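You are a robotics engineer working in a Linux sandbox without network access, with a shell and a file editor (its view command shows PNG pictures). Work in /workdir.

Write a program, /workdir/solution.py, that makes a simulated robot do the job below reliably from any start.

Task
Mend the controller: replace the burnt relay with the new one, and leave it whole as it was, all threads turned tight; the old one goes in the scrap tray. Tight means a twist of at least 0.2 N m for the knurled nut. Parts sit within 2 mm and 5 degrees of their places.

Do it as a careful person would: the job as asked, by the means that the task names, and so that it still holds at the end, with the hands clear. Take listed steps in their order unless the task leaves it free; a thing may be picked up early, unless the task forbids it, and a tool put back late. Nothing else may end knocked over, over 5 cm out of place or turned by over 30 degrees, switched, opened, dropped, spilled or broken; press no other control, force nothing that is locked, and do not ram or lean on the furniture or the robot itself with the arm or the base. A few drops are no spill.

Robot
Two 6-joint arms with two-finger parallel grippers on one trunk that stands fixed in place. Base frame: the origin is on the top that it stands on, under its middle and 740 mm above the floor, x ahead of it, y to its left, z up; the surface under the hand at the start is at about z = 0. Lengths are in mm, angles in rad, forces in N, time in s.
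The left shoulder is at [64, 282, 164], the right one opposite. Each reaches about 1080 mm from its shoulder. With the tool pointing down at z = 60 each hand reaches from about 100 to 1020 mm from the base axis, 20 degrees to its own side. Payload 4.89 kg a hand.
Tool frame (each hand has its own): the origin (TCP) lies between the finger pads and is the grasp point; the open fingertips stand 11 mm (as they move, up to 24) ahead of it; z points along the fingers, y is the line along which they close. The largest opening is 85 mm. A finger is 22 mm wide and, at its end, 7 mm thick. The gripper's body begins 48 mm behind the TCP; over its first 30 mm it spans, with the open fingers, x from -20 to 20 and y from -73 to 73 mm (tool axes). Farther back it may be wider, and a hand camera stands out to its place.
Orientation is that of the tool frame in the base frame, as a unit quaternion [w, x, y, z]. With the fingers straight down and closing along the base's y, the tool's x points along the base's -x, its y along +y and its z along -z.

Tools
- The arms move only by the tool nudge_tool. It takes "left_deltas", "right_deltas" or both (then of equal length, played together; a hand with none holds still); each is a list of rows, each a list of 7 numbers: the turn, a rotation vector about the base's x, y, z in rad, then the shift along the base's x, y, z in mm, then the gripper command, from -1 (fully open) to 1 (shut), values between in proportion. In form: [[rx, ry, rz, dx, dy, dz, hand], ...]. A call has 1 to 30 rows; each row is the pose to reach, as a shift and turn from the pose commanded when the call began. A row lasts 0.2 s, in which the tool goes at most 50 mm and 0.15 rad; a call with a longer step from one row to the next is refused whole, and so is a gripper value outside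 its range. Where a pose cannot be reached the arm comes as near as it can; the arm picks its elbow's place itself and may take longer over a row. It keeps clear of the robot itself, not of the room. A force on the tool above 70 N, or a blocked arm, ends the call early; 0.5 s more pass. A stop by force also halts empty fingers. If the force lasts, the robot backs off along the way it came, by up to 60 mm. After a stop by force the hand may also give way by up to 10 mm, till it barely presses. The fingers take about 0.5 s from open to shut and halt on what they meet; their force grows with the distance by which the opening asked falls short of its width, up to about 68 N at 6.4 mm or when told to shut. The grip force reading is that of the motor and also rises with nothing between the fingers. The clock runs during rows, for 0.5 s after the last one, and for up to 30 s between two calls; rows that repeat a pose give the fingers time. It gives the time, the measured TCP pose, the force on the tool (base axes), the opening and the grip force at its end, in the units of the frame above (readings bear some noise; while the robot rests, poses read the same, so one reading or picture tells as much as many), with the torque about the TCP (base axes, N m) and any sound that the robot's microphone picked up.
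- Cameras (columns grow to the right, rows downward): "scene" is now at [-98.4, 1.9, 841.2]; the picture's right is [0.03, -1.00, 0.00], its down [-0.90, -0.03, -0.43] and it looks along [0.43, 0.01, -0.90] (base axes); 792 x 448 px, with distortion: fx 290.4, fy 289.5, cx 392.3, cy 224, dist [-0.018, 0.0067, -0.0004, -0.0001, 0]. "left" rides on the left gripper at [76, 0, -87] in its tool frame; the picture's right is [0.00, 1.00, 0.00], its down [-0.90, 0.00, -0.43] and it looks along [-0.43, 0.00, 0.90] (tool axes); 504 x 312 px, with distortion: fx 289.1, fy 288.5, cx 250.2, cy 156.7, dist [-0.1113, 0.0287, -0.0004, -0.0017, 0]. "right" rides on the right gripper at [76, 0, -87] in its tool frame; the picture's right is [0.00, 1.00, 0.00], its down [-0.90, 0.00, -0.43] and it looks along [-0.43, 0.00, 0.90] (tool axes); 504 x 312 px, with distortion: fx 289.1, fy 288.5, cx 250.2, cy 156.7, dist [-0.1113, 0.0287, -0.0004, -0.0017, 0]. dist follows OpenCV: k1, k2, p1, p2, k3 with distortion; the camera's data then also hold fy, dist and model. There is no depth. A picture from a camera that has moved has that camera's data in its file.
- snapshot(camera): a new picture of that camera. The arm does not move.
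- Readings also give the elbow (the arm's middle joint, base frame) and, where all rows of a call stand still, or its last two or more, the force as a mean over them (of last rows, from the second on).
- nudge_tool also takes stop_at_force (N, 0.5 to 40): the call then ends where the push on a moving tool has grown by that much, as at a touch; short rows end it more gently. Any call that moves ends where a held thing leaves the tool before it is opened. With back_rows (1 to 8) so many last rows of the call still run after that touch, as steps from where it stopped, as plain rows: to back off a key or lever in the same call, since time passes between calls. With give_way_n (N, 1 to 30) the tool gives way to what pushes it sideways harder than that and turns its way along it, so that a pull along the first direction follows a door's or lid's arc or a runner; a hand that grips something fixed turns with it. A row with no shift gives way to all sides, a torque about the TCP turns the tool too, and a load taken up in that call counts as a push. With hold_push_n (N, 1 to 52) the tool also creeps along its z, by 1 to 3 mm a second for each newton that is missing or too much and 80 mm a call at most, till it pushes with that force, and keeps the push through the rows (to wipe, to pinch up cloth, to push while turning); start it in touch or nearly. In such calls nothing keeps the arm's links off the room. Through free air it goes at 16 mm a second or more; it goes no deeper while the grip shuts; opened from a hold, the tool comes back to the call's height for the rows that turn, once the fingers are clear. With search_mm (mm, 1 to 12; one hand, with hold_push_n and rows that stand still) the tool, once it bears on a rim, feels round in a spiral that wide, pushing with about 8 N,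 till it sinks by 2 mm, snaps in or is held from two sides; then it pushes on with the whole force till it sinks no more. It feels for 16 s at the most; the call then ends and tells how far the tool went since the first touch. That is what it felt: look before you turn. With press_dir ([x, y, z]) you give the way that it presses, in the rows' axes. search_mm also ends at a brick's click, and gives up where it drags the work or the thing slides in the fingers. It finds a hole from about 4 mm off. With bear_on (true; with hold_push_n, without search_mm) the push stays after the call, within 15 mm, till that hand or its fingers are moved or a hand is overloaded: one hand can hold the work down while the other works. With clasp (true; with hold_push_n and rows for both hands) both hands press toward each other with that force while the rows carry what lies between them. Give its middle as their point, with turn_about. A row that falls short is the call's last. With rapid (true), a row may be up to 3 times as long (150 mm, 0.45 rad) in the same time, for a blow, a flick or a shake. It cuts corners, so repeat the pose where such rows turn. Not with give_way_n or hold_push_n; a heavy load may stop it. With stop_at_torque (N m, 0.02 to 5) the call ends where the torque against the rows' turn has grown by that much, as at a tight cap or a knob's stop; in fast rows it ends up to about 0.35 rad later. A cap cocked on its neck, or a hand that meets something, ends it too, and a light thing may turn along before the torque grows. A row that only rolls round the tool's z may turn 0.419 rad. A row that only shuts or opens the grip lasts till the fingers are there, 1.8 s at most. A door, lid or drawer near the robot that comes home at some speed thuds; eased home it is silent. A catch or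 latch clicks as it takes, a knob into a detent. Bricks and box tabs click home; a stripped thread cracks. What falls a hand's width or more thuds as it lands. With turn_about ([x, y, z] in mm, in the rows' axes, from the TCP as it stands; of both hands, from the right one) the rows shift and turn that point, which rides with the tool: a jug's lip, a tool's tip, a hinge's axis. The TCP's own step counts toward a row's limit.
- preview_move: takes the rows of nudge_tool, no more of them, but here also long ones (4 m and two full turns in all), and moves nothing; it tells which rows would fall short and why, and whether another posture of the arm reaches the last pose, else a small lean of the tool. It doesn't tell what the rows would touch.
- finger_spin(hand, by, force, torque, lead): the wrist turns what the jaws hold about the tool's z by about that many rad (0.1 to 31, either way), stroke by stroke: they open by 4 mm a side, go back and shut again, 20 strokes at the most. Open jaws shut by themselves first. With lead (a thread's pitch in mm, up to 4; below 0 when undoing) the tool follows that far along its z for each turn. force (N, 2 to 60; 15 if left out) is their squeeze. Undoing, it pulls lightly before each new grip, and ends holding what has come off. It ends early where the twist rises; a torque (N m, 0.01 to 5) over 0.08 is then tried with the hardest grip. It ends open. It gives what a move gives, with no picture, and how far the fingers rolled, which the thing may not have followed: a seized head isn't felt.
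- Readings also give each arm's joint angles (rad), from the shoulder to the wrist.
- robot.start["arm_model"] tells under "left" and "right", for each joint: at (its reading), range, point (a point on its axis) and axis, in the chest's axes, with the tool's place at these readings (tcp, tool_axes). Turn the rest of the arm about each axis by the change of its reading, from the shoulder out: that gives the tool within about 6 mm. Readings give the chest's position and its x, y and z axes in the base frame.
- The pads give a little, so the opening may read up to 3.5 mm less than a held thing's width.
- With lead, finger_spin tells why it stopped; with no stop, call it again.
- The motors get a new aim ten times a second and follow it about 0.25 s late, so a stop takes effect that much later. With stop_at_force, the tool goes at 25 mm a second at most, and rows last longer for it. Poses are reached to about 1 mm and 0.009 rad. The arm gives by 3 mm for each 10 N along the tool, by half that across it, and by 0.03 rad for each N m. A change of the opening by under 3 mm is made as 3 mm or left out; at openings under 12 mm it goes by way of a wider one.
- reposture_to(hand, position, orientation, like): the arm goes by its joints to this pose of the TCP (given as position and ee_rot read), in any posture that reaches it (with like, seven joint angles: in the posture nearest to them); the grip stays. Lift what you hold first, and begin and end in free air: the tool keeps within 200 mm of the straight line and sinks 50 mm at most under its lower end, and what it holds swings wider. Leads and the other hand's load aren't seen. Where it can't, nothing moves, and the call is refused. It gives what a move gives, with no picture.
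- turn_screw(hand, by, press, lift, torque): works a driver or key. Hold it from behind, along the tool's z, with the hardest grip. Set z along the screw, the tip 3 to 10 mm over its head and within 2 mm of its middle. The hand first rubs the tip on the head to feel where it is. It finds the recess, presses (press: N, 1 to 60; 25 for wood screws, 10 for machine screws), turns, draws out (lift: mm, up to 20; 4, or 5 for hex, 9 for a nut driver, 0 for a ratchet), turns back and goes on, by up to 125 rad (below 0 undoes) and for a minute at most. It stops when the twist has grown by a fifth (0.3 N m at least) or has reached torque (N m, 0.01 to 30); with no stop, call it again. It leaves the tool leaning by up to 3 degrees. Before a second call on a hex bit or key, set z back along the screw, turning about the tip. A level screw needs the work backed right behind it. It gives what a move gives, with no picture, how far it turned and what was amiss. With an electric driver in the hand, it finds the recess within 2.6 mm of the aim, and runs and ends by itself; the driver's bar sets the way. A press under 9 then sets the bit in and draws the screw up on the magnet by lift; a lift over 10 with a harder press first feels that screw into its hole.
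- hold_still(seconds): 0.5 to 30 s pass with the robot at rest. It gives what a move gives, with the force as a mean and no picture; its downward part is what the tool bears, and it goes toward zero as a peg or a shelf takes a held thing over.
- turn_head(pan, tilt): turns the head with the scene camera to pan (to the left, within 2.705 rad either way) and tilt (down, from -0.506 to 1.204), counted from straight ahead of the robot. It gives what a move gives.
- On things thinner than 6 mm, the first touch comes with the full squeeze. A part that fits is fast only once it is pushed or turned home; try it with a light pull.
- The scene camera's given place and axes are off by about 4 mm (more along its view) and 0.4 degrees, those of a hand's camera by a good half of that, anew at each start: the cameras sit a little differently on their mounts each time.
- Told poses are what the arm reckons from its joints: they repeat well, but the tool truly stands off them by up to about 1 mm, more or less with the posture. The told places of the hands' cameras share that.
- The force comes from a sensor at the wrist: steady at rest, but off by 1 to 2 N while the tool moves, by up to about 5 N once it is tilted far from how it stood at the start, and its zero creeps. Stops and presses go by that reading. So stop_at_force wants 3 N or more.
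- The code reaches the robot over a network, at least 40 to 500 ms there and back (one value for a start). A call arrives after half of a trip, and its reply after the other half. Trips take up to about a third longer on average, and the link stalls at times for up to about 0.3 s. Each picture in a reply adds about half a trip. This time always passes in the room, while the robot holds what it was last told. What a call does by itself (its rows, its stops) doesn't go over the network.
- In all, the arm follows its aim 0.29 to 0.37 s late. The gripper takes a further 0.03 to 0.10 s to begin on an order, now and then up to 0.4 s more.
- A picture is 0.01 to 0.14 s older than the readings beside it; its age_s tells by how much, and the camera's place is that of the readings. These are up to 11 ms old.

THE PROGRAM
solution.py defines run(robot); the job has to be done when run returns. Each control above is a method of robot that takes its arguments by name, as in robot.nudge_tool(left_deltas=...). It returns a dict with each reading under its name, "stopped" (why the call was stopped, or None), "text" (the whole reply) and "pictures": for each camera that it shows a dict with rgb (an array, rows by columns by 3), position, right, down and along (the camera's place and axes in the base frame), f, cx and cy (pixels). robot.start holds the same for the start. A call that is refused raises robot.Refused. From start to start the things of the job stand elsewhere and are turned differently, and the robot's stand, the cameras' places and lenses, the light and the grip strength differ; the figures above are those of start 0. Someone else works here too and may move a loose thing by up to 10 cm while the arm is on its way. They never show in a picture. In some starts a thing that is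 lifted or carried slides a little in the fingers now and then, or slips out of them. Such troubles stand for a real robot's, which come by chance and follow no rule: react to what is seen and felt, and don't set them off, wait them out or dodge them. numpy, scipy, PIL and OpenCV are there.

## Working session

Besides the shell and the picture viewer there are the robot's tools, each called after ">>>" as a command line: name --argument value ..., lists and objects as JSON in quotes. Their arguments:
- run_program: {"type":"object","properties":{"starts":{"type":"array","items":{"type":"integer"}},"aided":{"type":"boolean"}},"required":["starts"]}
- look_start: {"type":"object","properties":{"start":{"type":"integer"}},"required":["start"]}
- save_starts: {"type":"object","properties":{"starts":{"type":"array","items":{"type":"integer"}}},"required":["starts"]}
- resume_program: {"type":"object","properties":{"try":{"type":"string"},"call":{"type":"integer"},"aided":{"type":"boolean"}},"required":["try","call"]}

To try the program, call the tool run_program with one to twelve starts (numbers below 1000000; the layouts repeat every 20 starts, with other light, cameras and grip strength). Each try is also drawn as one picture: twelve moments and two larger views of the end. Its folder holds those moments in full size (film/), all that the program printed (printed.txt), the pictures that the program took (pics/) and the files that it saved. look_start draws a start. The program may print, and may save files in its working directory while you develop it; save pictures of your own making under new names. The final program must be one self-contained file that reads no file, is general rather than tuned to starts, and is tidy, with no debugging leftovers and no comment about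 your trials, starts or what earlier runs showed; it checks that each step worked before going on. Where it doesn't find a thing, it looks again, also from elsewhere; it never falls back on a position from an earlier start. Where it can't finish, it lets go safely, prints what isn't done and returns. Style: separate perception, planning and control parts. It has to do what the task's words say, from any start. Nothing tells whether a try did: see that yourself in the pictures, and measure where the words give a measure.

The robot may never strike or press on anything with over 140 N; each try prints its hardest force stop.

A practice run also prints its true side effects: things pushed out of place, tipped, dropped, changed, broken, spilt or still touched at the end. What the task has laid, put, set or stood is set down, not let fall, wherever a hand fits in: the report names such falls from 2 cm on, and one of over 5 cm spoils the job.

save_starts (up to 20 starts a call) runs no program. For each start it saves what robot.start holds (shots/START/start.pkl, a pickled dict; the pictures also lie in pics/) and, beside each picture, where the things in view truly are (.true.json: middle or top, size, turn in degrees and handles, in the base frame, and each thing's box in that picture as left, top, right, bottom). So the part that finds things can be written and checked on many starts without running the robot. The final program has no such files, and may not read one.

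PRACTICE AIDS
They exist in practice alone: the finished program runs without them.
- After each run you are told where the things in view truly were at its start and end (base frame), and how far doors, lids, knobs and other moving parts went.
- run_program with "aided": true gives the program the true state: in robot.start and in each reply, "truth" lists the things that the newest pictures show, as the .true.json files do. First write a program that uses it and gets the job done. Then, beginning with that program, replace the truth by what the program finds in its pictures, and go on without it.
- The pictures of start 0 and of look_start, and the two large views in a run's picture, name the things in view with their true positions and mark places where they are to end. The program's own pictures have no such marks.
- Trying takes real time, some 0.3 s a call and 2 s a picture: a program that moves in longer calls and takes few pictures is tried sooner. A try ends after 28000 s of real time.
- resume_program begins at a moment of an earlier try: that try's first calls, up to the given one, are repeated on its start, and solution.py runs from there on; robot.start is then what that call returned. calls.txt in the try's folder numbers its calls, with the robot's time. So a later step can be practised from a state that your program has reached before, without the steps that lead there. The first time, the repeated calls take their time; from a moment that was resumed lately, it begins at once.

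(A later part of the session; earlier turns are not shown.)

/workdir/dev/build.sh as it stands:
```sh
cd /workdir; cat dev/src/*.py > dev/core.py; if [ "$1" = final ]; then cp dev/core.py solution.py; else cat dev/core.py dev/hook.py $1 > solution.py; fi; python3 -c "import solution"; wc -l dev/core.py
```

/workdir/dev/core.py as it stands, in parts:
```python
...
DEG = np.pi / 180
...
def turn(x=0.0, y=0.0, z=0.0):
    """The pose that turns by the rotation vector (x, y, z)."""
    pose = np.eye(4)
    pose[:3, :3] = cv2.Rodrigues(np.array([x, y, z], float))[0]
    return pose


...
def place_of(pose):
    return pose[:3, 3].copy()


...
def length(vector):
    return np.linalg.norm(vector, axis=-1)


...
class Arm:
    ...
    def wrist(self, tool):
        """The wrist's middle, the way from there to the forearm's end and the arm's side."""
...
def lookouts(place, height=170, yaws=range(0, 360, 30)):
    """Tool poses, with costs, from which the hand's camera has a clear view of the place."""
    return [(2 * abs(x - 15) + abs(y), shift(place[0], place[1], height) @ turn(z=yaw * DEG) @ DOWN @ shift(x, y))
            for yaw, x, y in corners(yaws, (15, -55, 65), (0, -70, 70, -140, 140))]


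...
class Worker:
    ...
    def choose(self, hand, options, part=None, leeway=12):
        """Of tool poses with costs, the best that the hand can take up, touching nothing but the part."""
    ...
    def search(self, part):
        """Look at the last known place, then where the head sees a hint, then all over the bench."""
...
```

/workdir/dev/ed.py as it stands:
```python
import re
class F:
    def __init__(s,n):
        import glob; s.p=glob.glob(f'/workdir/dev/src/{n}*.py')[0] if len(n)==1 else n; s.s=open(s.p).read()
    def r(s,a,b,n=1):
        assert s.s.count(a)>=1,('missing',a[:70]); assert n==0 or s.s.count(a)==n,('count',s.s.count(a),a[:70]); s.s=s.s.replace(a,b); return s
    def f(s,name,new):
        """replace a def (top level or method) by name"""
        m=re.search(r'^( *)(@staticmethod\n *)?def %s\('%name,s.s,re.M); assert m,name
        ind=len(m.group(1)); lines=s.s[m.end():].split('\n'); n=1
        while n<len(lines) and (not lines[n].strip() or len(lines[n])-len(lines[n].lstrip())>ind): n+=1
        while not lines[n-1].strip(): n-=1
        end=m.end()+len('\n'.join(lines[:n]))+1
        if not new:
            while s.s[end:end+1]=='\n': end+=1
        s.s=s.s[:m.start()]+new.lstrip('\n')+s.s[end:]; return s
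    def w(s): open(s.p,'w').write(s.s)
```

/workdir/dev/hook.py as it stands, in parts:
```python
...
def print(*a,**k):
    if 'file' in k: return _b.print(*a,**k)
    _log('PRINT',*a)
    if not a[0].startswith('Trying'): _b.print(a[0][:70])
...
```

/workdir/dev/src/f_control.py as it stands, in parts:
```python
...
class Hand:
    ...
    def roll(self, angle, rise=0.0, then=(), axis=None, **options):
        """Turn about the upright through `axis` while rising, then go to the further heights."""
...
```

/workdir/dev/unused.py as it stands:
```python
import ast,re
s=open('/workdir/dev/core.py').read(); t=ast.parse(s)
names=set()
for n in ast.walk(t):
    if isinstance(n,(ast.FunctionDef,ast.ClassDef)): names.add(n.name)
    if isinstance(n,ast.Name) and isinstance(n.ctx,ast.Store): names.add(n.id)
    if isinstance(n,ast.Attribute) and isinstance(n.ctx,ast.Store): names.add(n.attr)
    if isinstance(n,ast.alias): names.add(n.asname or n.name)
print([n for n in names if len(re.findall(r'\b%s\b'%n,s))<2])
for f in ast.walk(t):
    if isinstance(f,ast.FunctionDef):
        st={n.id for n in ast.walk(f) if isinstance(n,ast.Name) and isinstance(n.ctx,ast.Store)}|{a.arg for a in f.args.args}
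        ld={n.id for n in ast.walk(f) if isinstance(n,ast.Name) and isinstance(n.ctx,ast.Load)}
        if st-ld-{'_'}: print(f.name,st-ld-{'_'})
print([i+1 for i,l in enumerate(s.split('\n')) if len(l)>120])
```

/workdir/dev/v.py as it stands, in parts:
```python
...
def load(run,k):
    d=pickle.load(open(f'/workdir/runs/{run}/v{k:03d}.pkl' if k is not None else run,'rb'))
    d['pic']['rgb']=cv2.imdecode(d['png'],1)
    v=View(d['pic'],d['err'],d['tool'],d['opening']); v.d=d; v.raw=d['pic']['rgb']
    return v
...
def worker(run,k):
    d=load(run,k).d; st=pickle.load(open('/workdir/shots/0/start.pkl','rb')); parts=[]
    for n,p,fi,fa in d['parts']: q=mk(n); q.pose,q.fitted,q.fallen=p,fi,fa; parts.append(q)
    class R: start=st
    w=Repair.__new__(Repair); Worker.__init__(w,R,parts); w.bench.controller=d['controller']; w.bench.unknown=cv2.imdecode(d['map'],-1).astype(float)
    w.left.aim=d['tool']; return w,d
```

>>> run_program --starts '[99,85,86,78,90,60,61,62]' --aided true

```text
start 99: the program ran to its end; ended at 753 s after 421 calls; force stops 0; side effects: none; picture: runs/046_start99/film.png
truly, at the start (base frame, mm): finned lid middle [320.0, 110.0, 56.0], turned -90.0 degrees; new relay middle [436.0, 91.0, 14.0], turned 97.0 degrees; knurled nut middle [320.0, 182.0, 78.0], turned -90.0 degrees; knurled nut middle [320.0, 38.0, 78.0], turned -90.0 degrees; scrap tray top [437.0, -113.0, 4.0], turned -86.0 degrees; leaflet middle [632.0, 59.0, 133.0], turned -92.0 degrees; scrap tray middle [437.0, -113.0, 11.0], turned -86.0 degrees; heat sink middle [610.0, -256.0, 14.0], turned -91.0 degrees; parts bin middle [640.0, -255.0, 35.0], turned -91.0 degrees; heat sink middle [669.0, -255.0, 14.0], turned -92.0 degrees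; capacitor middle [595.0, -378.0, 23.0], turned -88.0 degrees; capacitor middle [638.0, -378.0, 23.0], turned -87.0 degrees; controller base middle [320.0, 110.0, 44.0], turned -90.0 degrees
truly, at the end (base frame, mm): finned lid middle [320.0, 110.0, 55.0], turned -90.0 degrees; knurled nut middle [320.0, 182.0, 78.0], turned -115.0 degrees; knurled nut middle [320.0, 38.0, 78.0], turned -40.0 degrees; burnt relay middle [437.0, -112.0, 21.0], turned -90.0 degrees; scrap tray top [437.0, -113.0, 4.0], turned -86.0 degrees; capacitor middle [597.0, -424.0, 23.0], turned -90.0 degrees; capacitor middle [595.0, -378.0, 23.0], turned -88.0 degrees; capacitor middle [640.0, -423.0, 23.0], turned -88.0 degrees; parts bin middle [640.0, -400.0, 35.0], turned -88.0 degrees; capacitor middle [638.0, -378.0, 23.0], turned -87.0 degrees
A nut is tight at 0.37 N m.
A nut is tight at 0.38 N m.
The relay is replaced and the controller is closed and tight.

start 85: the program ran to its end; ended at 863 s after 444 calls; force stops 0; side effects: none; picture: runs/046_start85/film.png
truly, at the start (base frame, mm): finned lid middle [220.0, 60.0, 56.0], turned -90.0 degrees; new relay middle [186.0, 279.0, 14.0], turned -155.0 degrees; knurled nut middle [220.0, 132.0, 78.0], turned -90.0 degrees; knurled nut middle [220.0, -12.0, 78.0], turned -90.0 degrees; scrap tray top [237.0, -203.0, 4.0], turned -80.0 degrees; leaflet middle [484.0, 145.0, 133.0], turned -92.0 degrees; parts bin middle [540.0, -305.0, 35.0], turned -91.0 degrees; heat sink middle [569.0, -305.0, 14.0], turned -92.0 degrees; heat sink middle [510.0, -306.0, 14.0], turned -91.0 degrees; capacitor middle [538.0, -429.0, 23.0], turned -87.0 degrees; capacitor middle [495.0, -428.0, 23.0],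 turned -88.0 degrees; parts bin middle [540.0, -450.0, 35.0], turned -88.0 degrees; capacitor middle [540.0, -474.0, 23.0], turned -88.0 degrees; capacitor middle [497.0, -474.0, 23.0], turned -90.0 degrees
truly, at the end (base frame, mm): finned lid middle [220.0, 59.0, 55.0], turned -90.0 degrees; knurled nut middle [220.0, 132.0, 78.0], turned 96.0 degrees; knurled nut middle [220.0, -12.0, 78.0], turned -45.0 degrees; burnt relay middle [241.0, -203.0, 21.0], turned -90.0 degrees; scrap tray top [237.0, -203.0, 4.0], turned -80.0 degrees; capacitor middle [497.0, -474.0, 23.0], turned -90.0 degrees; capacitor middle [495.0, -428.0, 23.0], turned -88.0 degrees; capacitor middle [540.0, -474.0, 23.0], turned -88.0 degrees; parts bin middle [540.0, -450.0, 35.0], turned -88.0 degrees; capacitor middle [538.0, -429.0, 23.0], turned -87.0 degrees; heat sink middle [510.0, -306.0, 14.0], turned -91.0 degrees; parts bin middle [540.0, -305.0, 35.0], turned -91.0 degrees; heat sink middle [569.0, -305.0, 14.0], turned -92.0 degrees
A nut is tight at 0.36 N m.
A nut is tight at 0.39 N m.
The relay is replaced and the controller is closed and tight.

start 86: the program ran to its end; ended at 863 s after 482 calls; force stops 0; side effects: none; picture: runs/046_start86/film.png
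truly, at the start (base frame, mm): finned lid middle [270.0, 110.0, 56.0], turned -90.0 degrees; knurled nut middle [270.0, 182.0, 78.0], turned -90.0 degrees; knurled nut middle [270.0, 38.0, 78.0], turned -90.0 degrees; scrap tray top [339.0, -86.0, 4.0], turned -78.0 degrees; leaflet middle [554.0, 60.0, 133.0], turned -86.0 degrees; parts bin middle [590.0, -255.0, 35.0], turned -91.0 degrees; heat sink middle [560.0, -256.0, 14.0], turned -91.0 degrees; heat sink middle [619.0, -255.0, 14.0], turned -92.0 degrees; scrap tray middle [339.0, -86.0, 11.0], turned -78.0 degrees; capacitor middle [545.0, -378.0, 23.0], turned -88.0 degrees; capacitor middle [588.0, -378.0, 23.0], turned -87.0 degrees; parts bin middle [590.0, -400.0, 35.0], turned -88.0 degrees; capacitor middle [547.0, -424.0, 23.0], turned -90.0 degrees; capacitor middle [590.0, -423.0, 23.0], turned -88.0 degrees
truly, at the end (base frame, mm): finned lid middle [270.0, 111.0, 55.0], turned -90.0 degrees; knurled nut middle [270.0, 182.0, 78.0], turned 180.0 degrees; knurled nut middle [270.0, 38.0, 78.0], turned -150.0 degrees; burnt relay middle [339.0, -86.0, 21.0], turned -90.0 degrees; scrap tray top [339.0, -86.0, 4.0], turned -78.0 degrees; capacitor middle [547.0, -424.0, 23.0], turned -90.0 degrees; capacitor middle [545.0, -378.0, 23.0], turned -88.0 degrees; capacitor middle [590.0, -423.0, 23.0], turned -88.0 degrees; parts bin middle [590.0, -400.0, 35.0], turned -88.0 degrees; capacitor middle [588.0, -378.0, 23.0], turned -87.0 degrees; heat sink middle [560.0, -256.0, 14.0], turned -91.0 degrees
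A nut is tight at 0.41 N m.
A nut is tight at 0.37 N m.
The relay is replaced and the controller is closed and tight.

start 78: the program ran to its end; ended at 908 s after 426 calls; force stops 0; side effects: none; picture: runs/046_start78/film.png
truly, at the start (base frame, mm): finned lid middle [270.0, 10.0, 56.0], turned -90.0 degrees; new relay middle [379.0, 95.0, 14.0], turned 175.0 degrees; knurled nut middle [270.0, 82.0, 78.0], turned -90.0 degrees; knurled nut middle [270.0, -62.0, 78.0], turned -90.0 degrees; scrap tray top [346.0, -263.0, 4.0], turned -63.0 degrees; leaflet middle [547.0, 73.0, 133.0], turned -87.0 degrees; heat sink middle [560.0, -356.0, 14.0], turned -91.0 degrees; parts bin middle [590.0, -355.0, 35.0], turned -91.0 degrees; heat sink middle [619.0, -355.0, 14.0], turned -92.0 degrees; scrap tray middle [346.0, -263.0, 11.0], turned -63.0 degrees; capacitor middle [545.0, -478.0, 23.0], turned -88.0 degrees; controller base middle [270.0, 10.0, 44.0], turned -90.0 degrees; capacitor middle [588.0, -479.0, 23.0], turned -87.0 degrees; parts bin middle [590.0, -500.0, 35.0], turned -88.0 degrees; capacitor middle [547.0, -524.0, 23.0], turned -90.0 degrees; capacitor middle [590.0, -524.0, 23.0], turned -88.0 degrees
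truly, at the end (base frame, mm): finned lid middle [269.0, 10.0, 55.0], turned -90.0 degrees; knurled nut middle [270.0, 82.0, 78.0], turned 163.0 degrees; knurled nut middle [270.0, -62.0, 78.0], turned -167.0 degrees; burnt relay middle [346.0, -263.0, 21.0], turned -90.0 degrees; scrap tray top [346.0, -263.0, 4.0], turned -63.0 degrees; capacitor middle [547.0, -524.0, 23.0], turned -90.0 degrees; capacitor middle [545.0, -478.0, 23.0], turned -88.0 degrees; capacitor middle [590.0, -524.0, 23.0], turned -88.0 degrees; capacitor middle [588.0, -479.0, 23.0], turned -87.0 degrees; parts bin middle [590.0, -500.0, 35.0], turned -88.0 degrees; heat sink middle [560.0, -356.0, 14.0], turned -91.0 degrees; parts bin middle [590.0, -355.0, 35.0], turned -91.0 degrees; heat sink middle [619.0, -355.0, 14.0], turned -92.0 degrees; scrap tray middle [346.0, -263.0, 11.0], turned -63.0 degrees
A nut is tight at 0.43 N m.
A nut is tight at 0.38 N m.
The relay is replaced and the controller is closed and tight.

start 90: the program ran to its end; ended at 754 s after 417 calls; force stops 0; side effects: none; picture: runs/046_start90/film.png
truly, at the start (base frame, mm): finned lid middle [270.0, 60.0, 56.0], turned -90.0 degrees; new relay middle [378.0, 42.0, 14.0], turned -159.0 degrees; knurled nut middle [270.0, 132.0, 78.0], turned -90.0 degrees; knurled nut middle [270.0, -12.0, 78.0], turned -90.0 degrees; scrap tray top [348.0, -167.0, 4.0], turned -107.0 degrees; parts bin middle [590.0, -305.0, 35.0], turned -91.0 degrees; heat sink middle [560.0, -306.0, 14.0], turned -91.0 degrees; heat sink middle [619.0, -305.0, 14.0], turned -92.0 degrees; leaflet middle [554.0, 131.0, 133.0], turned -95.0 degrees; capacitor middle [545.0, -428.0, 23.0], turned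 -88.0 degrees; capacitor middle [588.0, -429.0, 23.0], turned -87.0 degrees; parts bin middle [590.0, -450.0, 35.0], turned -88.0 degrees; capacitor middle [547.0, -474.0, 23.0], turned -90.0 degrees; capacitor middle [590.0, -474.0, 23.0], turned -88.0 degrees; scrap tray middle [348.0, -167.0, 11.0], turned -107.0 degrees
truly, at the end (base frame, mm): finned lid middle [270.0, 59.0, 55.0], turned -90.0 degrees; knurled nut middle [270.0, 132.0, 78.0], turned 147.0 degrees; knurled nut middle [270.0, -12.0, 78.0], turned -152.0 degrees; burnt relay middle [349.0, -167.0, 21.0], turned -90.0 degrees; scrap tray top [348.0, -167.0, 4.0], turned -107.0 degrees; capacitor middle [547.0, -474.0, 23.0], turned -90.0 degrees; capacitor middle [545.0, -428.0, 23.0], turned -88.0 degrees; capacitor middle [590.0, -474.0, 23.0], turned -88.0 degrees; capacitor middle [588.0, -429.0, 23.0], turned -87.0 degrees; parts bin middle [590.0, -450.0, 35.0], turned -88.0 degrees; heat sink middle [560.0, -306.0, 14.0], turned -91.0 degrees; parts bin middle [590.0, -305.0, 35.0], turned -91.0 degrees; heat sink middle [619.0, -305.0, 14.0], turned -92.0 degrees
A nut is tight at 0.43 N m.
A nut is tight at 0.38 N m.
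The relay is replaced and the controller is closed and tight.

start 60: the program ran to its end; ended at 773 s after 416 calls; force stops 0; side effects: none; picture: runs/046_start60/film.png
truly, at the start (base frame, mm): finned lid middle [270.0, 60.0, 56.0], turned -90.0 degrees; new relay middle [154.0, 68.0, 14.0], turned -125.0 degrees; knurled nut middle [270.0, 132.0, 78.0], turned -90.0 degrees; knurled nut middle [270.0, -12.0, 78.0], turned -90.0 degrees; scrap tray top [254.0, -179.0, 4.0], turned -62.0 degrees; leaflet middle [525.0, 173.0, 133.0], turned -89.0 degrees; parts bin middle [590.0, -305.0, 35.0], turned -91.0 degrees; heat sink middle [560.0, -306.0, 14.0], turned -91.0 degrees; heat sink middle [619.0, -305.0, 14.0], turned -92.0 degrees; capacitor middle [545.0, -428.0, 23.0], turned -88.0 degrees; capacitor middle [588.0, -428.0, 23.0], turned -87.0 degrees; parts bin middle [590.0, -450.0, 35.0], turned -88.0 degrees; capacitor middle [547.0, -474.0, 23.0], turned -90.0 degrees; scrap tray middle [254.0, -179.0, 11.0], turned -62.0 degrees; capacitor middle [590.0, -473.0, 23.0], turned -88.0 degrees
truly, at the end (base frame, mm): finned lid middle [270.0, 60.0, 55.0], turned -90.0 degrees; knurled nut middle [270.0, 132.0, 78.0], turned 98.0 degrees; knurled nut middle [270.0, -12.0, 78.0], turned -66.0 degrees; burnt relay middle [256.0, -179.0, 21.0], turned -90.0 degrees; scrap tray top [254.0, -179.0, 4.0], turned -62.0 degrees; capacitor middle [547.0, -474.0, 23.0], turned -90.0 degrees; capacitor middle [545.0, -428.0, 23.0], turned -88.0 degrees; capacitor middle [590.0, -473.0, 23.0], turned -88.0 degrees; parts bin middle [590.0, -450.0, 35.0], turned -88.0 degrees; capacitor middle [588.0, -428.0, 23.0], turned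 -87.0 degrees; heat sink middle [560.0, -306.0, 14.0], turned -91.0 degrees; parts bin middle [590.0, -305.0, 35.0], turned -91.0 degrees; heat sink middle [619.0, -305.0, 14.0], turned -92.0 degrees; leaflet middle [525.0, 173.0, 133.0], turned -89.0 degrees
A nut is tight at 0.49 N m.
A nut is tight at 0.46 N m.
The relay is replaced and the controller is closed and tight.

start 61: the program ran to its end; ended at 904 s after 448 calls; force stops 0; side effects: none; picture: runs/046_start61/film.png
truly, at the start (base frame, mm): finned lid middle [270.0, 60.0, 56.0], turned -90.0 degrees; new relay middle [393.0, -4.0, 14.0], turned 10.0 degrees; knurled nut middle [270.0, 132.0, 78.0], turned -90.0 degrees; knurled nut middle [270.0, -12.0, 78.0], turned -90.0 degrees; scrap tray top [298.0, -183.0, 4.0], turned -66.0 degrees; parts bin middle [590.0, -305.0, 35.0], turned -91.0 degrees; heat sink middle [560.0, -306.0, 14.0], turned -91.0 degrees; heat sink middle [619.0, -305.0, 14.0], turned -92.0 degrees; leaflet middle [547.0, 73.0, 133.0], turned -88.0 degrees; capacitor middle [588.0, -429.0, 23.0], turned -87.0 degrees; capacitor middle [545.0, -428.0, 23.0], turned -88.0 degrees; parts bin middle [590.0, -450.0, 35.0], turned -88.0 degrees; capacitor middle [590.0, -474.0, 23.0], turned -88.0 degrees; capacitor middle [547.0, -474.0, 23.0], turned -90.0 degrees; scrap tray middle [298.0, -183.0, 11.0], turned -66.0 degrees
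truly, at the end (base frame, mm): finned lid middle [271.0, 60.0, 55.0], turned -90.0 degrees; knurled nut middle [270.0, 132.0, 78.0], turned -39.0 degrees; knurled nut middle [270.0, -12.0, 78.0], turned 141.0 degrees; burnt relay middle [298.0, -182.0, 21.0], turned -90.0 degrees; scrap tray top [298.0, -183.0, 4.0], turned -66.0 degrees; capacitor middle [547.0, -474.0, 23.0], turned -90.0 degrees; capacitor middle [545.0, -428.0, 23.0], turned -88.0 degrees; capacitor middle [590.0, -474.0, 23.0], turned -88.0 degrees; parts bin middle [590.0, -450.0, 35.0], turned -88.0 degrees; capacitor middle [588.0, -429.0, 23.0], turned -87.0 degrees; heat sink middle [560.0, -306.0, 14.0], turned -91.0 degrees; parts bin middle [590.0, -305.0, 35.0], turned -91.0 degrees; heat sink middle [619.0, -305.0, 14.0], turned -92.0 degrees
A nut is tight at 0.45 N m.
A nut is tight at 0.37 N m.
The relay is replaced and the controller is closed and tight.

start 62: the program ran to its end; ended at 774 s after 401 calls; force stops 0; side effects: none; picture: runs/046_start62/film.png
truly, at the start (base frame, mm): finned lid middle [320.0, 60.0, 56.0], turned -90.0 degrees; new relay middle [226.0, 230.0, 14.0], turned -178.0 degrees; knurled nut middle [320.0, 132.0, 78.0], turned -90.0 degrees; knurled nut middle [320.0, -12.0, 78.0], turned -90.0 degrees; scrap tray top [438.0, 114.0, 4.0], turned 98.0 degrees; leaflet middle [616.0, 19.0, 133.0], turned -92.0 degrees; scrap tray middle [438.0, 114.0, 11.0], turned 98.0 degrees; heat sink middle [610.0, -306.0, 14.0], turned -91.0 degrees; parts bin middle [640.0, -305.0, 35.0], turned -91.0 degrees; heat sink middle [669.0, -305.0, 14.0], turned -92.0 degrees; controller base middle [320.0, 60.0, 44.0], turned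 -90.0 degrees
truly, at the end (base frame, mm): finned lid middle [319.0, 59.0, 55.0], turned -90.0 degrees; knurled nut middle [320.0, 132.0, 78.0], turned -12.0 degrees; knurled nut middle [320.0, -12.0, 78.0], turned -37.0 degrees; burnt relay middle [438.0, 114.0, 21.0], turned -90.0 degrees; scrap tray top [438.0, 114.0, 4.0], turned 98.0 degrees; capacitor middle [597.0, -474.0, 23.0], turned -90.0 degrees; capacitor middle [595.0, -428.0, 23.0], turned -88.0 degrees; capacitor middle [640.0, -473.0, 23.0], turned -88.0 degrees; capacitor middle [638.0, -428.0, 23.0], turned -87.0 degrees; parts bin middle [640.0, -450.0, 35.0], turned -88.0 degrees; heat sink middle [610.0, -306.0, 14.0], turned -91.0 degrees; parts bin middle [640.0, -305.0, 35.0], turned -91.0 degrees
A nut is tight at 0.39 N m.
A nut is tight at 0.40 N m.
The relay is replaced and the controller is closed and tight.
```

```bash
cd /workdir; dev/S 046; python - <<'EOF'
import glob,re
for f in sorted(glob.glob('runs/046*/log.txt')):
    out=[]
    for l in open(f):
        m=re.search(r' M (\S+) G (\S+)',l)
        if m:
            if 'rolled' in l: out.append('\n  spin '+re.search(r'rolled: (\S+)',l).group(1)+' slack '+m.group(1)+':')
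            elif 'set_opening' in l: out.append('(%s G%.0f)'%(m.group(1),float(m.group(2))))
            else: out.append(m.group(1))
    print(f[5:16],*out)
EOF
```

```text
start60: 
start61: nut slipped @travel<set_aside<take_off_nut 327,249,124
start62: 
start78: 
start85: a move was stopped: stopped in row 7 (left hand): arm was 
start86: 
start90: 
start99: 
046_start60 
  spin 0.454 slack 0.01: (-0.18 G61) 0.41 0.5 0.45 0.63 (0.01 G0) 
  spin 0.0 slack 0.0: (-0.07 G60) 0.49 0.42 0.42 0.53 (0.01 G0)
046_start61 
  spin 0.122 slack 0.02: (-0.17 G69) 0.38 0.5 0.44 0.57 (0.01 G0) 
  spin 0.297 slack 0.04: (-0.05 G69) 0.38 0.42 0.44 0.4 (0.03 G0)
046_start62 
  spin 0.14 slack 0.01: (-0.16 G59) 0.18 0.25 0.32 0.18 0.35 0.25 0.4 0.4 0.39 0.4 (-0.01 G0) 
  spin 0.0 slack 0.0: (0.09 G60) 0.32 0.41 0.4 0.46 (0.0 G0)
046_start78 
  spin 0.314 slack 0.01: (-0.18 G65) 0.43 0.4 0.5 0.45 (0.03 G0) 
  spin 0.017 slack 0.03: (0.07 G64) 0.35 0.41 0.43 0.44 (0.01 G0)
046_start85 
  spin 0.384 slack 0.01: (0.18 G60) 0.35 0.38 0.38 0.38 (0.01 G0) 
  spin 0.0 slack 0.01: (0.14 G61) 0.39 0.41 0.38 0.42 (0.0 G0)
046_start86 
  spin 0.227 slack 0.01: (0.18 G60) 0.5 0.57 0.61 (0.0 G0) 
  spin 0.401 slack 0.0: (0.13 G60) 0.37 0.53 0.59 (0.03 G0)
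046_start90 
  spin 0.105 slack -0.01: (0.03 G52) 0.43 0.37 0.43 0.47 (-0.02 G0) 
  spin 0.314 slack -0.01: (0.09 G53) 0.24 0.37 0.37 0.36 0.38 (-0.02 G0)
046_start99 
  spin 0.0 slack -0.01: (-0.18 G54) 0.16 0.28 0.24 0.17 0.16 0.21 0.28 0.36 0.4 0.4 (-0.02 G0) 
  spin 0.0 slack -0.02: (0.0 G55) 0.22 0.29 0.25 0.35 0.26 0.39 0.45 (-0.02 G0)
```

```bash
cd /workdir; cat > solution.py <<'EOF'
import numpy as np
def run(robot):
    g=lambda w:1-2*w/85
    def mv(rows,**k): return robot.nudge_tool(left_deltas=rows,**k)
    def yaw(): return [x['yaw'] for x in robot.snapshot(camera='left')['truth'] if x['name']=='knurled nut'][0]
    m0=mv([[0,0,0,0,0,0,g(34)]])['left_moment'][2]
    mv([[0,0,0.4*k,0,0,0,g(34)] for k in range(1,8)])
    mv([[0,0,0,0,0,0,1]])
    for b in range(14):
        ms=[]
        for k in range(5):
            r=mv([[0,0,-0.035,0,0,0,1]]); ms.append(r['left_moment'][2]-m0)
            if 'heard' in r['text']: print([l for l in r['text'].split('\n') if 'heard' in l])
        print(yaw(),'mean %.2f'%np.mean(ms),np.round(ms,2))
    mv([[0,0,0,0,0,0,g(38)]])
EOF
```

```text
(no output)
```

>>> resume_program --try "038_start78" --call 71 --aided true

```text
start 78: the program ran to its end; ended at 240 s after 88 calls; force stops 0; side effects: none; picture: runs/047_start78/film.png
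truly, at the start (base frame, mm): finned lid middle [270.0, 10.0, 56.0], turned -90.0 degrees; new relay middle [379.0, 95.0, 14.0], turned 175.0 degrees; knurled nut middle [270.0, 82.0, 78.0], turned -90.0 degrees; knurled nut middle [270.0, -62.0, 78.0], turned -90.0 degrees; scrap tray top [346.0, -263.0, 4.0], turned -63.0 degrees; leaflet middle [547.0, 73.0, 133.0], turned -87.0 degrees; heat sink middle [560.0, -356.0, 14.0], turned -91.0 degrees; parts bin middle [590.0, -355.0, 35.0], turned -91.0 degrees; heat sink middle [619.0, -355.0, 14.0], turned -92.0 degrees; scrap tray middle [346.0, -263.0, 11.0], turned -63.0 degrees; capacitor middle [545.0, -478.0, 23.0], turned -88.0 degrees; controller base middle [270.0, 10.0, 44.0], turned -90.0 degrees; capacitor middle [588.0, -479.0, 23.0], turned -87.0 degrees; parts bin middle [590.0, -500.0, 35.0], turned -88.0 degrees; capacitor middle [547.0, -524.0, 23.0], turned -90.0 degrees; capacitor middle [590.0, -524.0, 23.0], turned -88.0 degrees
truly, at the end (base frame, mm): finned lid middle [270.0, 10.0, 55.0], turned -90.0 degrees; knurled nut middle [270.0, 82.0, 78.0], turned -136.0 degrees; knurled nut middle [270.0, -62.0, 78.0], turned -90.0 degrees; scrap tray top [346.0, -263.0, 4.0], turned -63.0 degrees; controller base middle [270.0, 10.0, 44.0], turned -90.0 degrees; leaflet middle [547.0, 73.0, 133.0], turned -87.0 degrees; capacitor middle [547.0, -524.0, 23.0], turned -90.0 degrees; capacitor middle [545.0, -478.0, 23.0], turned -88.0 degrees; scrap tray middle [346.0, -263.0, 11.0], turned -63.0 degrees; capacitor middle [590.0, -524.0, 23.0], turned -88.0 degrees; capacitor middle [588.0, -479.0, 23.0], turned -87.0 degrees; parts bin middle [590.0, -500.0, 35.0], turned -88.0 degrees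; heat sink middle [560.0, -356.0, 14.0], turned -91.0 degrees; parts bin middle [590.0, -355.0, 35.0], turned -91.0 degrees; heat sink middle [619.0, -355.0, 14.0], turned -92.0 degrees
-98.0 mean 0.19 [0.2  0.12 0.21 0.2  0.22]
-107.0 mean 0.34 [0.31 0.26 0.39 0.44 0.32]
-115.0 mean 0.48 [0.5  0.4  0.43 0.47 0.61]
-121.0 mean 0.65 [0.67 0.67 0.67 0.64 0.59]
-123.0 mean 0.44 [0.52 0.47 0.43 0.42 0.35]
-124.0 mean 0.19 [0.34 0.21 0.23 0.11 0.07]
-125.0 mean 0.37 [0.13 0.24 0.42 0.5  0.56]
-128.0 mean 0.59 [0.61 0.63 0.61 0.56 0.54]
-130.0 mean 0.41 [0.53 0.45 0.41 0.36 0.32]
-130.0 mean 0.20 [0.23 0.19 0.14 0.16 0.26]
-132.0 mean 0.50 [0.4  0.43 0.51 0.68 0.5 ]
-135.0 mean 0.51 [0.57 0.62 0.53 0.44 0.38]
-135.0 mean 0.27 [0.39 0.33 0.27 0.21 0.17]
-136.0 mean 0.30 [0.13 0.19 0.28 0.41 0.5 ]
```

```bash
cd /workdir; bash dev/build.sh; W=230 dev/L 046_start85 "TROUBLE a move" 8 12; grep -l "arm was" runs/0{3[2-8],4[26]}*/log.txt; grep -h "arm was" runs/0{3[2-8],4[26]}*/log.txt | grep ^TROUBLE | cut -c1-260; grep -h "arm was" runs/0{3[2-8],4[26]}*/log.txt | grep "^C" | cut -c1-100
```

```text
2089 dev/core.py
P v066 left screw_on
 fit refine [219.7 -12.4 78.] r[0. 0. -0.1] 1.00
PRINT A nut is tight at 0.39 N m.
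STEP inspect 845.5 cpu 49
C 847.7 travel<look_over<scrap_burnt_relay l [228.7 -128.3 170.2] e [0. 0. 0.] F [-0.1 0.5 0.3] w 85.3 stops so far: 1 | stopped in row 7 (left hand): the arm was blocked (arm near the other arm); the commanded pose is now the mea
C 850.3 travel<look_over<scrap_burnt_relay l [218.6 -11.2 169.8] e [-0.7 1.5 -0.2] F [-0.3 0.6 -0.4] w 85.3 stops so far: 1
TROUBLE a move was stopped: stopped in row 7 (left hand): the arm was blocked (arm near the other arm); the commanded pose is now the measured one
C 851.3 relax<back_off l [219. -10.3 170.2] e [0.4 0.9 0.4] F [-0.2 0.2 -0.1] w 85.3 stops so far: 1
PRINT Trying again: a move was stopped: stopped in row 7 (left hand): the arm was blocked (arm near the other arm); the commanded pose is now the measured one.
C 853.9 travel<look_over<scrap_burnt_relay l [240. -186.6 170.3] e [-0.2 1.3 0.3] F [-0.8 0.8 -0.1] w 85.3 stops so far: 1
P v067 left look_over<scrap_burnt_relay<inspect
C 858.3 travel<inspect l [219.5 60.4 200.3] e [0.1 1.4 0.3] F [-0.3 0.3 0.5] w 85.3 stops so far: 1
P v068 left inspect
 fit inspect [219.7 59.2 0.] r[0. 0. -0.2] 0.97
PRINT The relay is replaced and the controller is closed and tight.
C 859.4 relax<back_off<withdraw l [219.4 61.3 200.] e [-0.1 0.9 -0.3] F [-0.5 -0.1 0.3] w 85.3 stops so far: 1
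C 863.4 travel<rest<withdraw l [429.9 521.7 350.2] e [-0.1 1.7 0.2] F [-0.9 -0.5 0.4] w 85.3 stops so far: 1
END 863.4
runs/032_start45/log.txt
runs/036_start65/log.txt
runs/038_start85/log.txt
runs/046_start85/log.txt
TROUBLE a move was stopped: stopped in row 7 (left hand): the arm was blocked (arm near the other arm); the commanded pose is now the measured one
TROUBLE a move was stopped: stopped in row 7 (left hand): the arm was blocked (arm near the other arm); the commanded pose is now the measured one
TROUBLE a move was stopped: stopped in row 7 (left hand): the arm was blocked (arm near the other arm); the commanded pose is now the measured one
TROUBLE a move was stopped: stopped in row 7 (left hand): the arm was blocked (arm near the other arm); the commanded pose is now the measured one
C 940.2 travel<look_over<scrap_burnt_relay l [ 229.3 -137.8  170.9] e [0. 0. 0.] F [-0.7 -0.8 -0.5] 
C 828.5 travel<look_over<scrap_burnt_relay l [ 228.6 -146.7  170.9] e [0. 0. 0.] F [ 0.4  0.  -1. ] 
C 912.1 travel<look_over<scrap_burnt_relay l [ 228.4 -126.2  170.6] e [0. 0. 0.] F [-0.6 -0.3  0.3] 
C 847.7 travel<look_over<scrap_burnt_relay l [ 228.7 -128.3  170.2] e [0. 0. 0.] F [-0.1  0.5  0.3] 
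```

```bash
cd /workdir/dev; cat > e32.py <<'EOF'
from ed import *
F('e').f('suits','''
    def room(self, tool):
        """How much nearer to the robot itself the wrist might come."""
        middle = self.wrist(tool)[0][:2]
        return min(length(middle - pillar) - radius for pillar, radius in self.pillars)

    def suits(self, tool):
        """Whether the pose is well within reach and keeps the wrist off the robot itself."""
        return (self.room(tool) > 0 and length(self.wrist(tool)[0][:2] - self.foot) < 790
                and abs(self.roll(tool)) <= self.roll_limit + 0.02)
''').w()
F('g').r('''            tool = self.choose(hand, options)
''','''            tool = self.choose(hand, [(cost - 2 * min(hand.arm.room(tool), 45), tool) for cost, tool in options])
''').w()
EOF
python e32.py && bash build.sh && python unused.py; sed -n '/^def worker/,$p' v.py; cat > t33.py <<'EOF'
from v import *
w=worker('046_start85',66); w=w[0] if isinstance(w,tuple) else w
h=w.left; place=place_of(w.bench.parts[4].pose); w.can_reach=lambda *a:True; w.make_room_for=lambda h:None
for yaw in (-100,-50,0,50,100):
  h.aim=load('046_start85',66).tool@turn(z=yaw*DEG)
  for k in (0,2):
    t=w.choose(h,[(c-k*min(h.arm.room(t),45),t) for c,t in lookouts(place)]); print(yaw,k,place_of(t),round(h.arm.room(t)))
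EOF
python t33.py
```

```text
2093 dev/core.py
[]
[]
def worker(run,k):
    d=load(run,k).d; st=pickle.load(open('/workdir/shots/0/start.pkl','rb')); parts=[]
    for n,p,fi,fa in d['parts']: q=mk(n); q.pose,q.fitted,q.fallen=p,fi,fa; parts.append(q)
    class R: start=st
    w=Repair.__new__(Repair); Worker.__init__(w,R,parts); w.bench.controller=d['controller']; w.bench.unknown=cv2.imdecode(d['map'],-1).astype(float)
    w.left.aim=d['tool']; return w,d
-100 0 [ 227.2 -210.4  170. ] 18
-100 2 [ 240.2 -187.9  170. ] 44
-50 0 [ 227.2 -195.4  170. ] 30
-50 2 [ 240.2 -187.9  170. ] 44
0 0 [ 232.7 -189.9  170. ] 38
0 2 [ 240.2 -187.9  170. ] 44
50 0 [ 247.7 -189.9  170. ] 47
50 2 [ 247.7 -189.9  170. ] 47
100 0 [ 255.2 -202.9  170. ] 42
100 2 [ 253.2 -195.4  170. ] 46
```

```bash
cd /workdir; bash dev/build.sh final && python dev/unused.py; awk 'length>120' solution.py; wc -l solution.py; grep -n -i -E "truth|pickle|open\(|debug|start [0-9]|trial|aided|TODO" solution.py; grep -n "print(" solution.py; python -c "import solution"; rm -rf __pycache__; cp -r dev/src dev/src_048; cp solution.py dev/final_048.py; tail -25 solution.py
```

```text
2093 dev/core.py
[]
[]
2093 solution.py
877:        self.unknown[self._footprint(pose, wider)] = 0
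883:    def _footprint(self, pose, box):
896:            heights = np.maximum(heights, self._footprint(pose, box) * carried(pose, corners(*box))[:, 2].max())
942:        taken = (self.heights(part) > 0) | self._footprint(self.controller, HELPER_ROOM)
1757:        print(f"A nut is tight at {twist:.2f} N m.")
2079:            print(f"Trying again: {trouble}.")
2090:        print(f"Giving up: {trouble}. Not done: {'; '.join(name for name, _ in steps)}.")
2092:        print("The relay is replaced and the controller is closed and tight.")
        try:
            repair.tidy_up()
            return step()
        except Trouble as trouble:
            repair.blame(trouble)
            with contextlib.suppress(Trouble):
                repair.back_off()
            patience -= 5 if isinstance(trouble, Lost) else 1
            if patience <= 0:
                raise
            print(f"Trying again: {trouble}.")


def run(robot):
    repair = Repair(robot)
    steps = repair.steps()
    try:
        while steps:
            attempt(repair, steps[0][1])
            steps.pop(0)
    except Trouble as trouble:
        print(f"Giving up: {trouble}. Not done: {'; '.join(name for name, _ in steps)}.")
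    else:
        print("The relay is replaced and the controller is closed and tight.")
    repair.withdraw()
```

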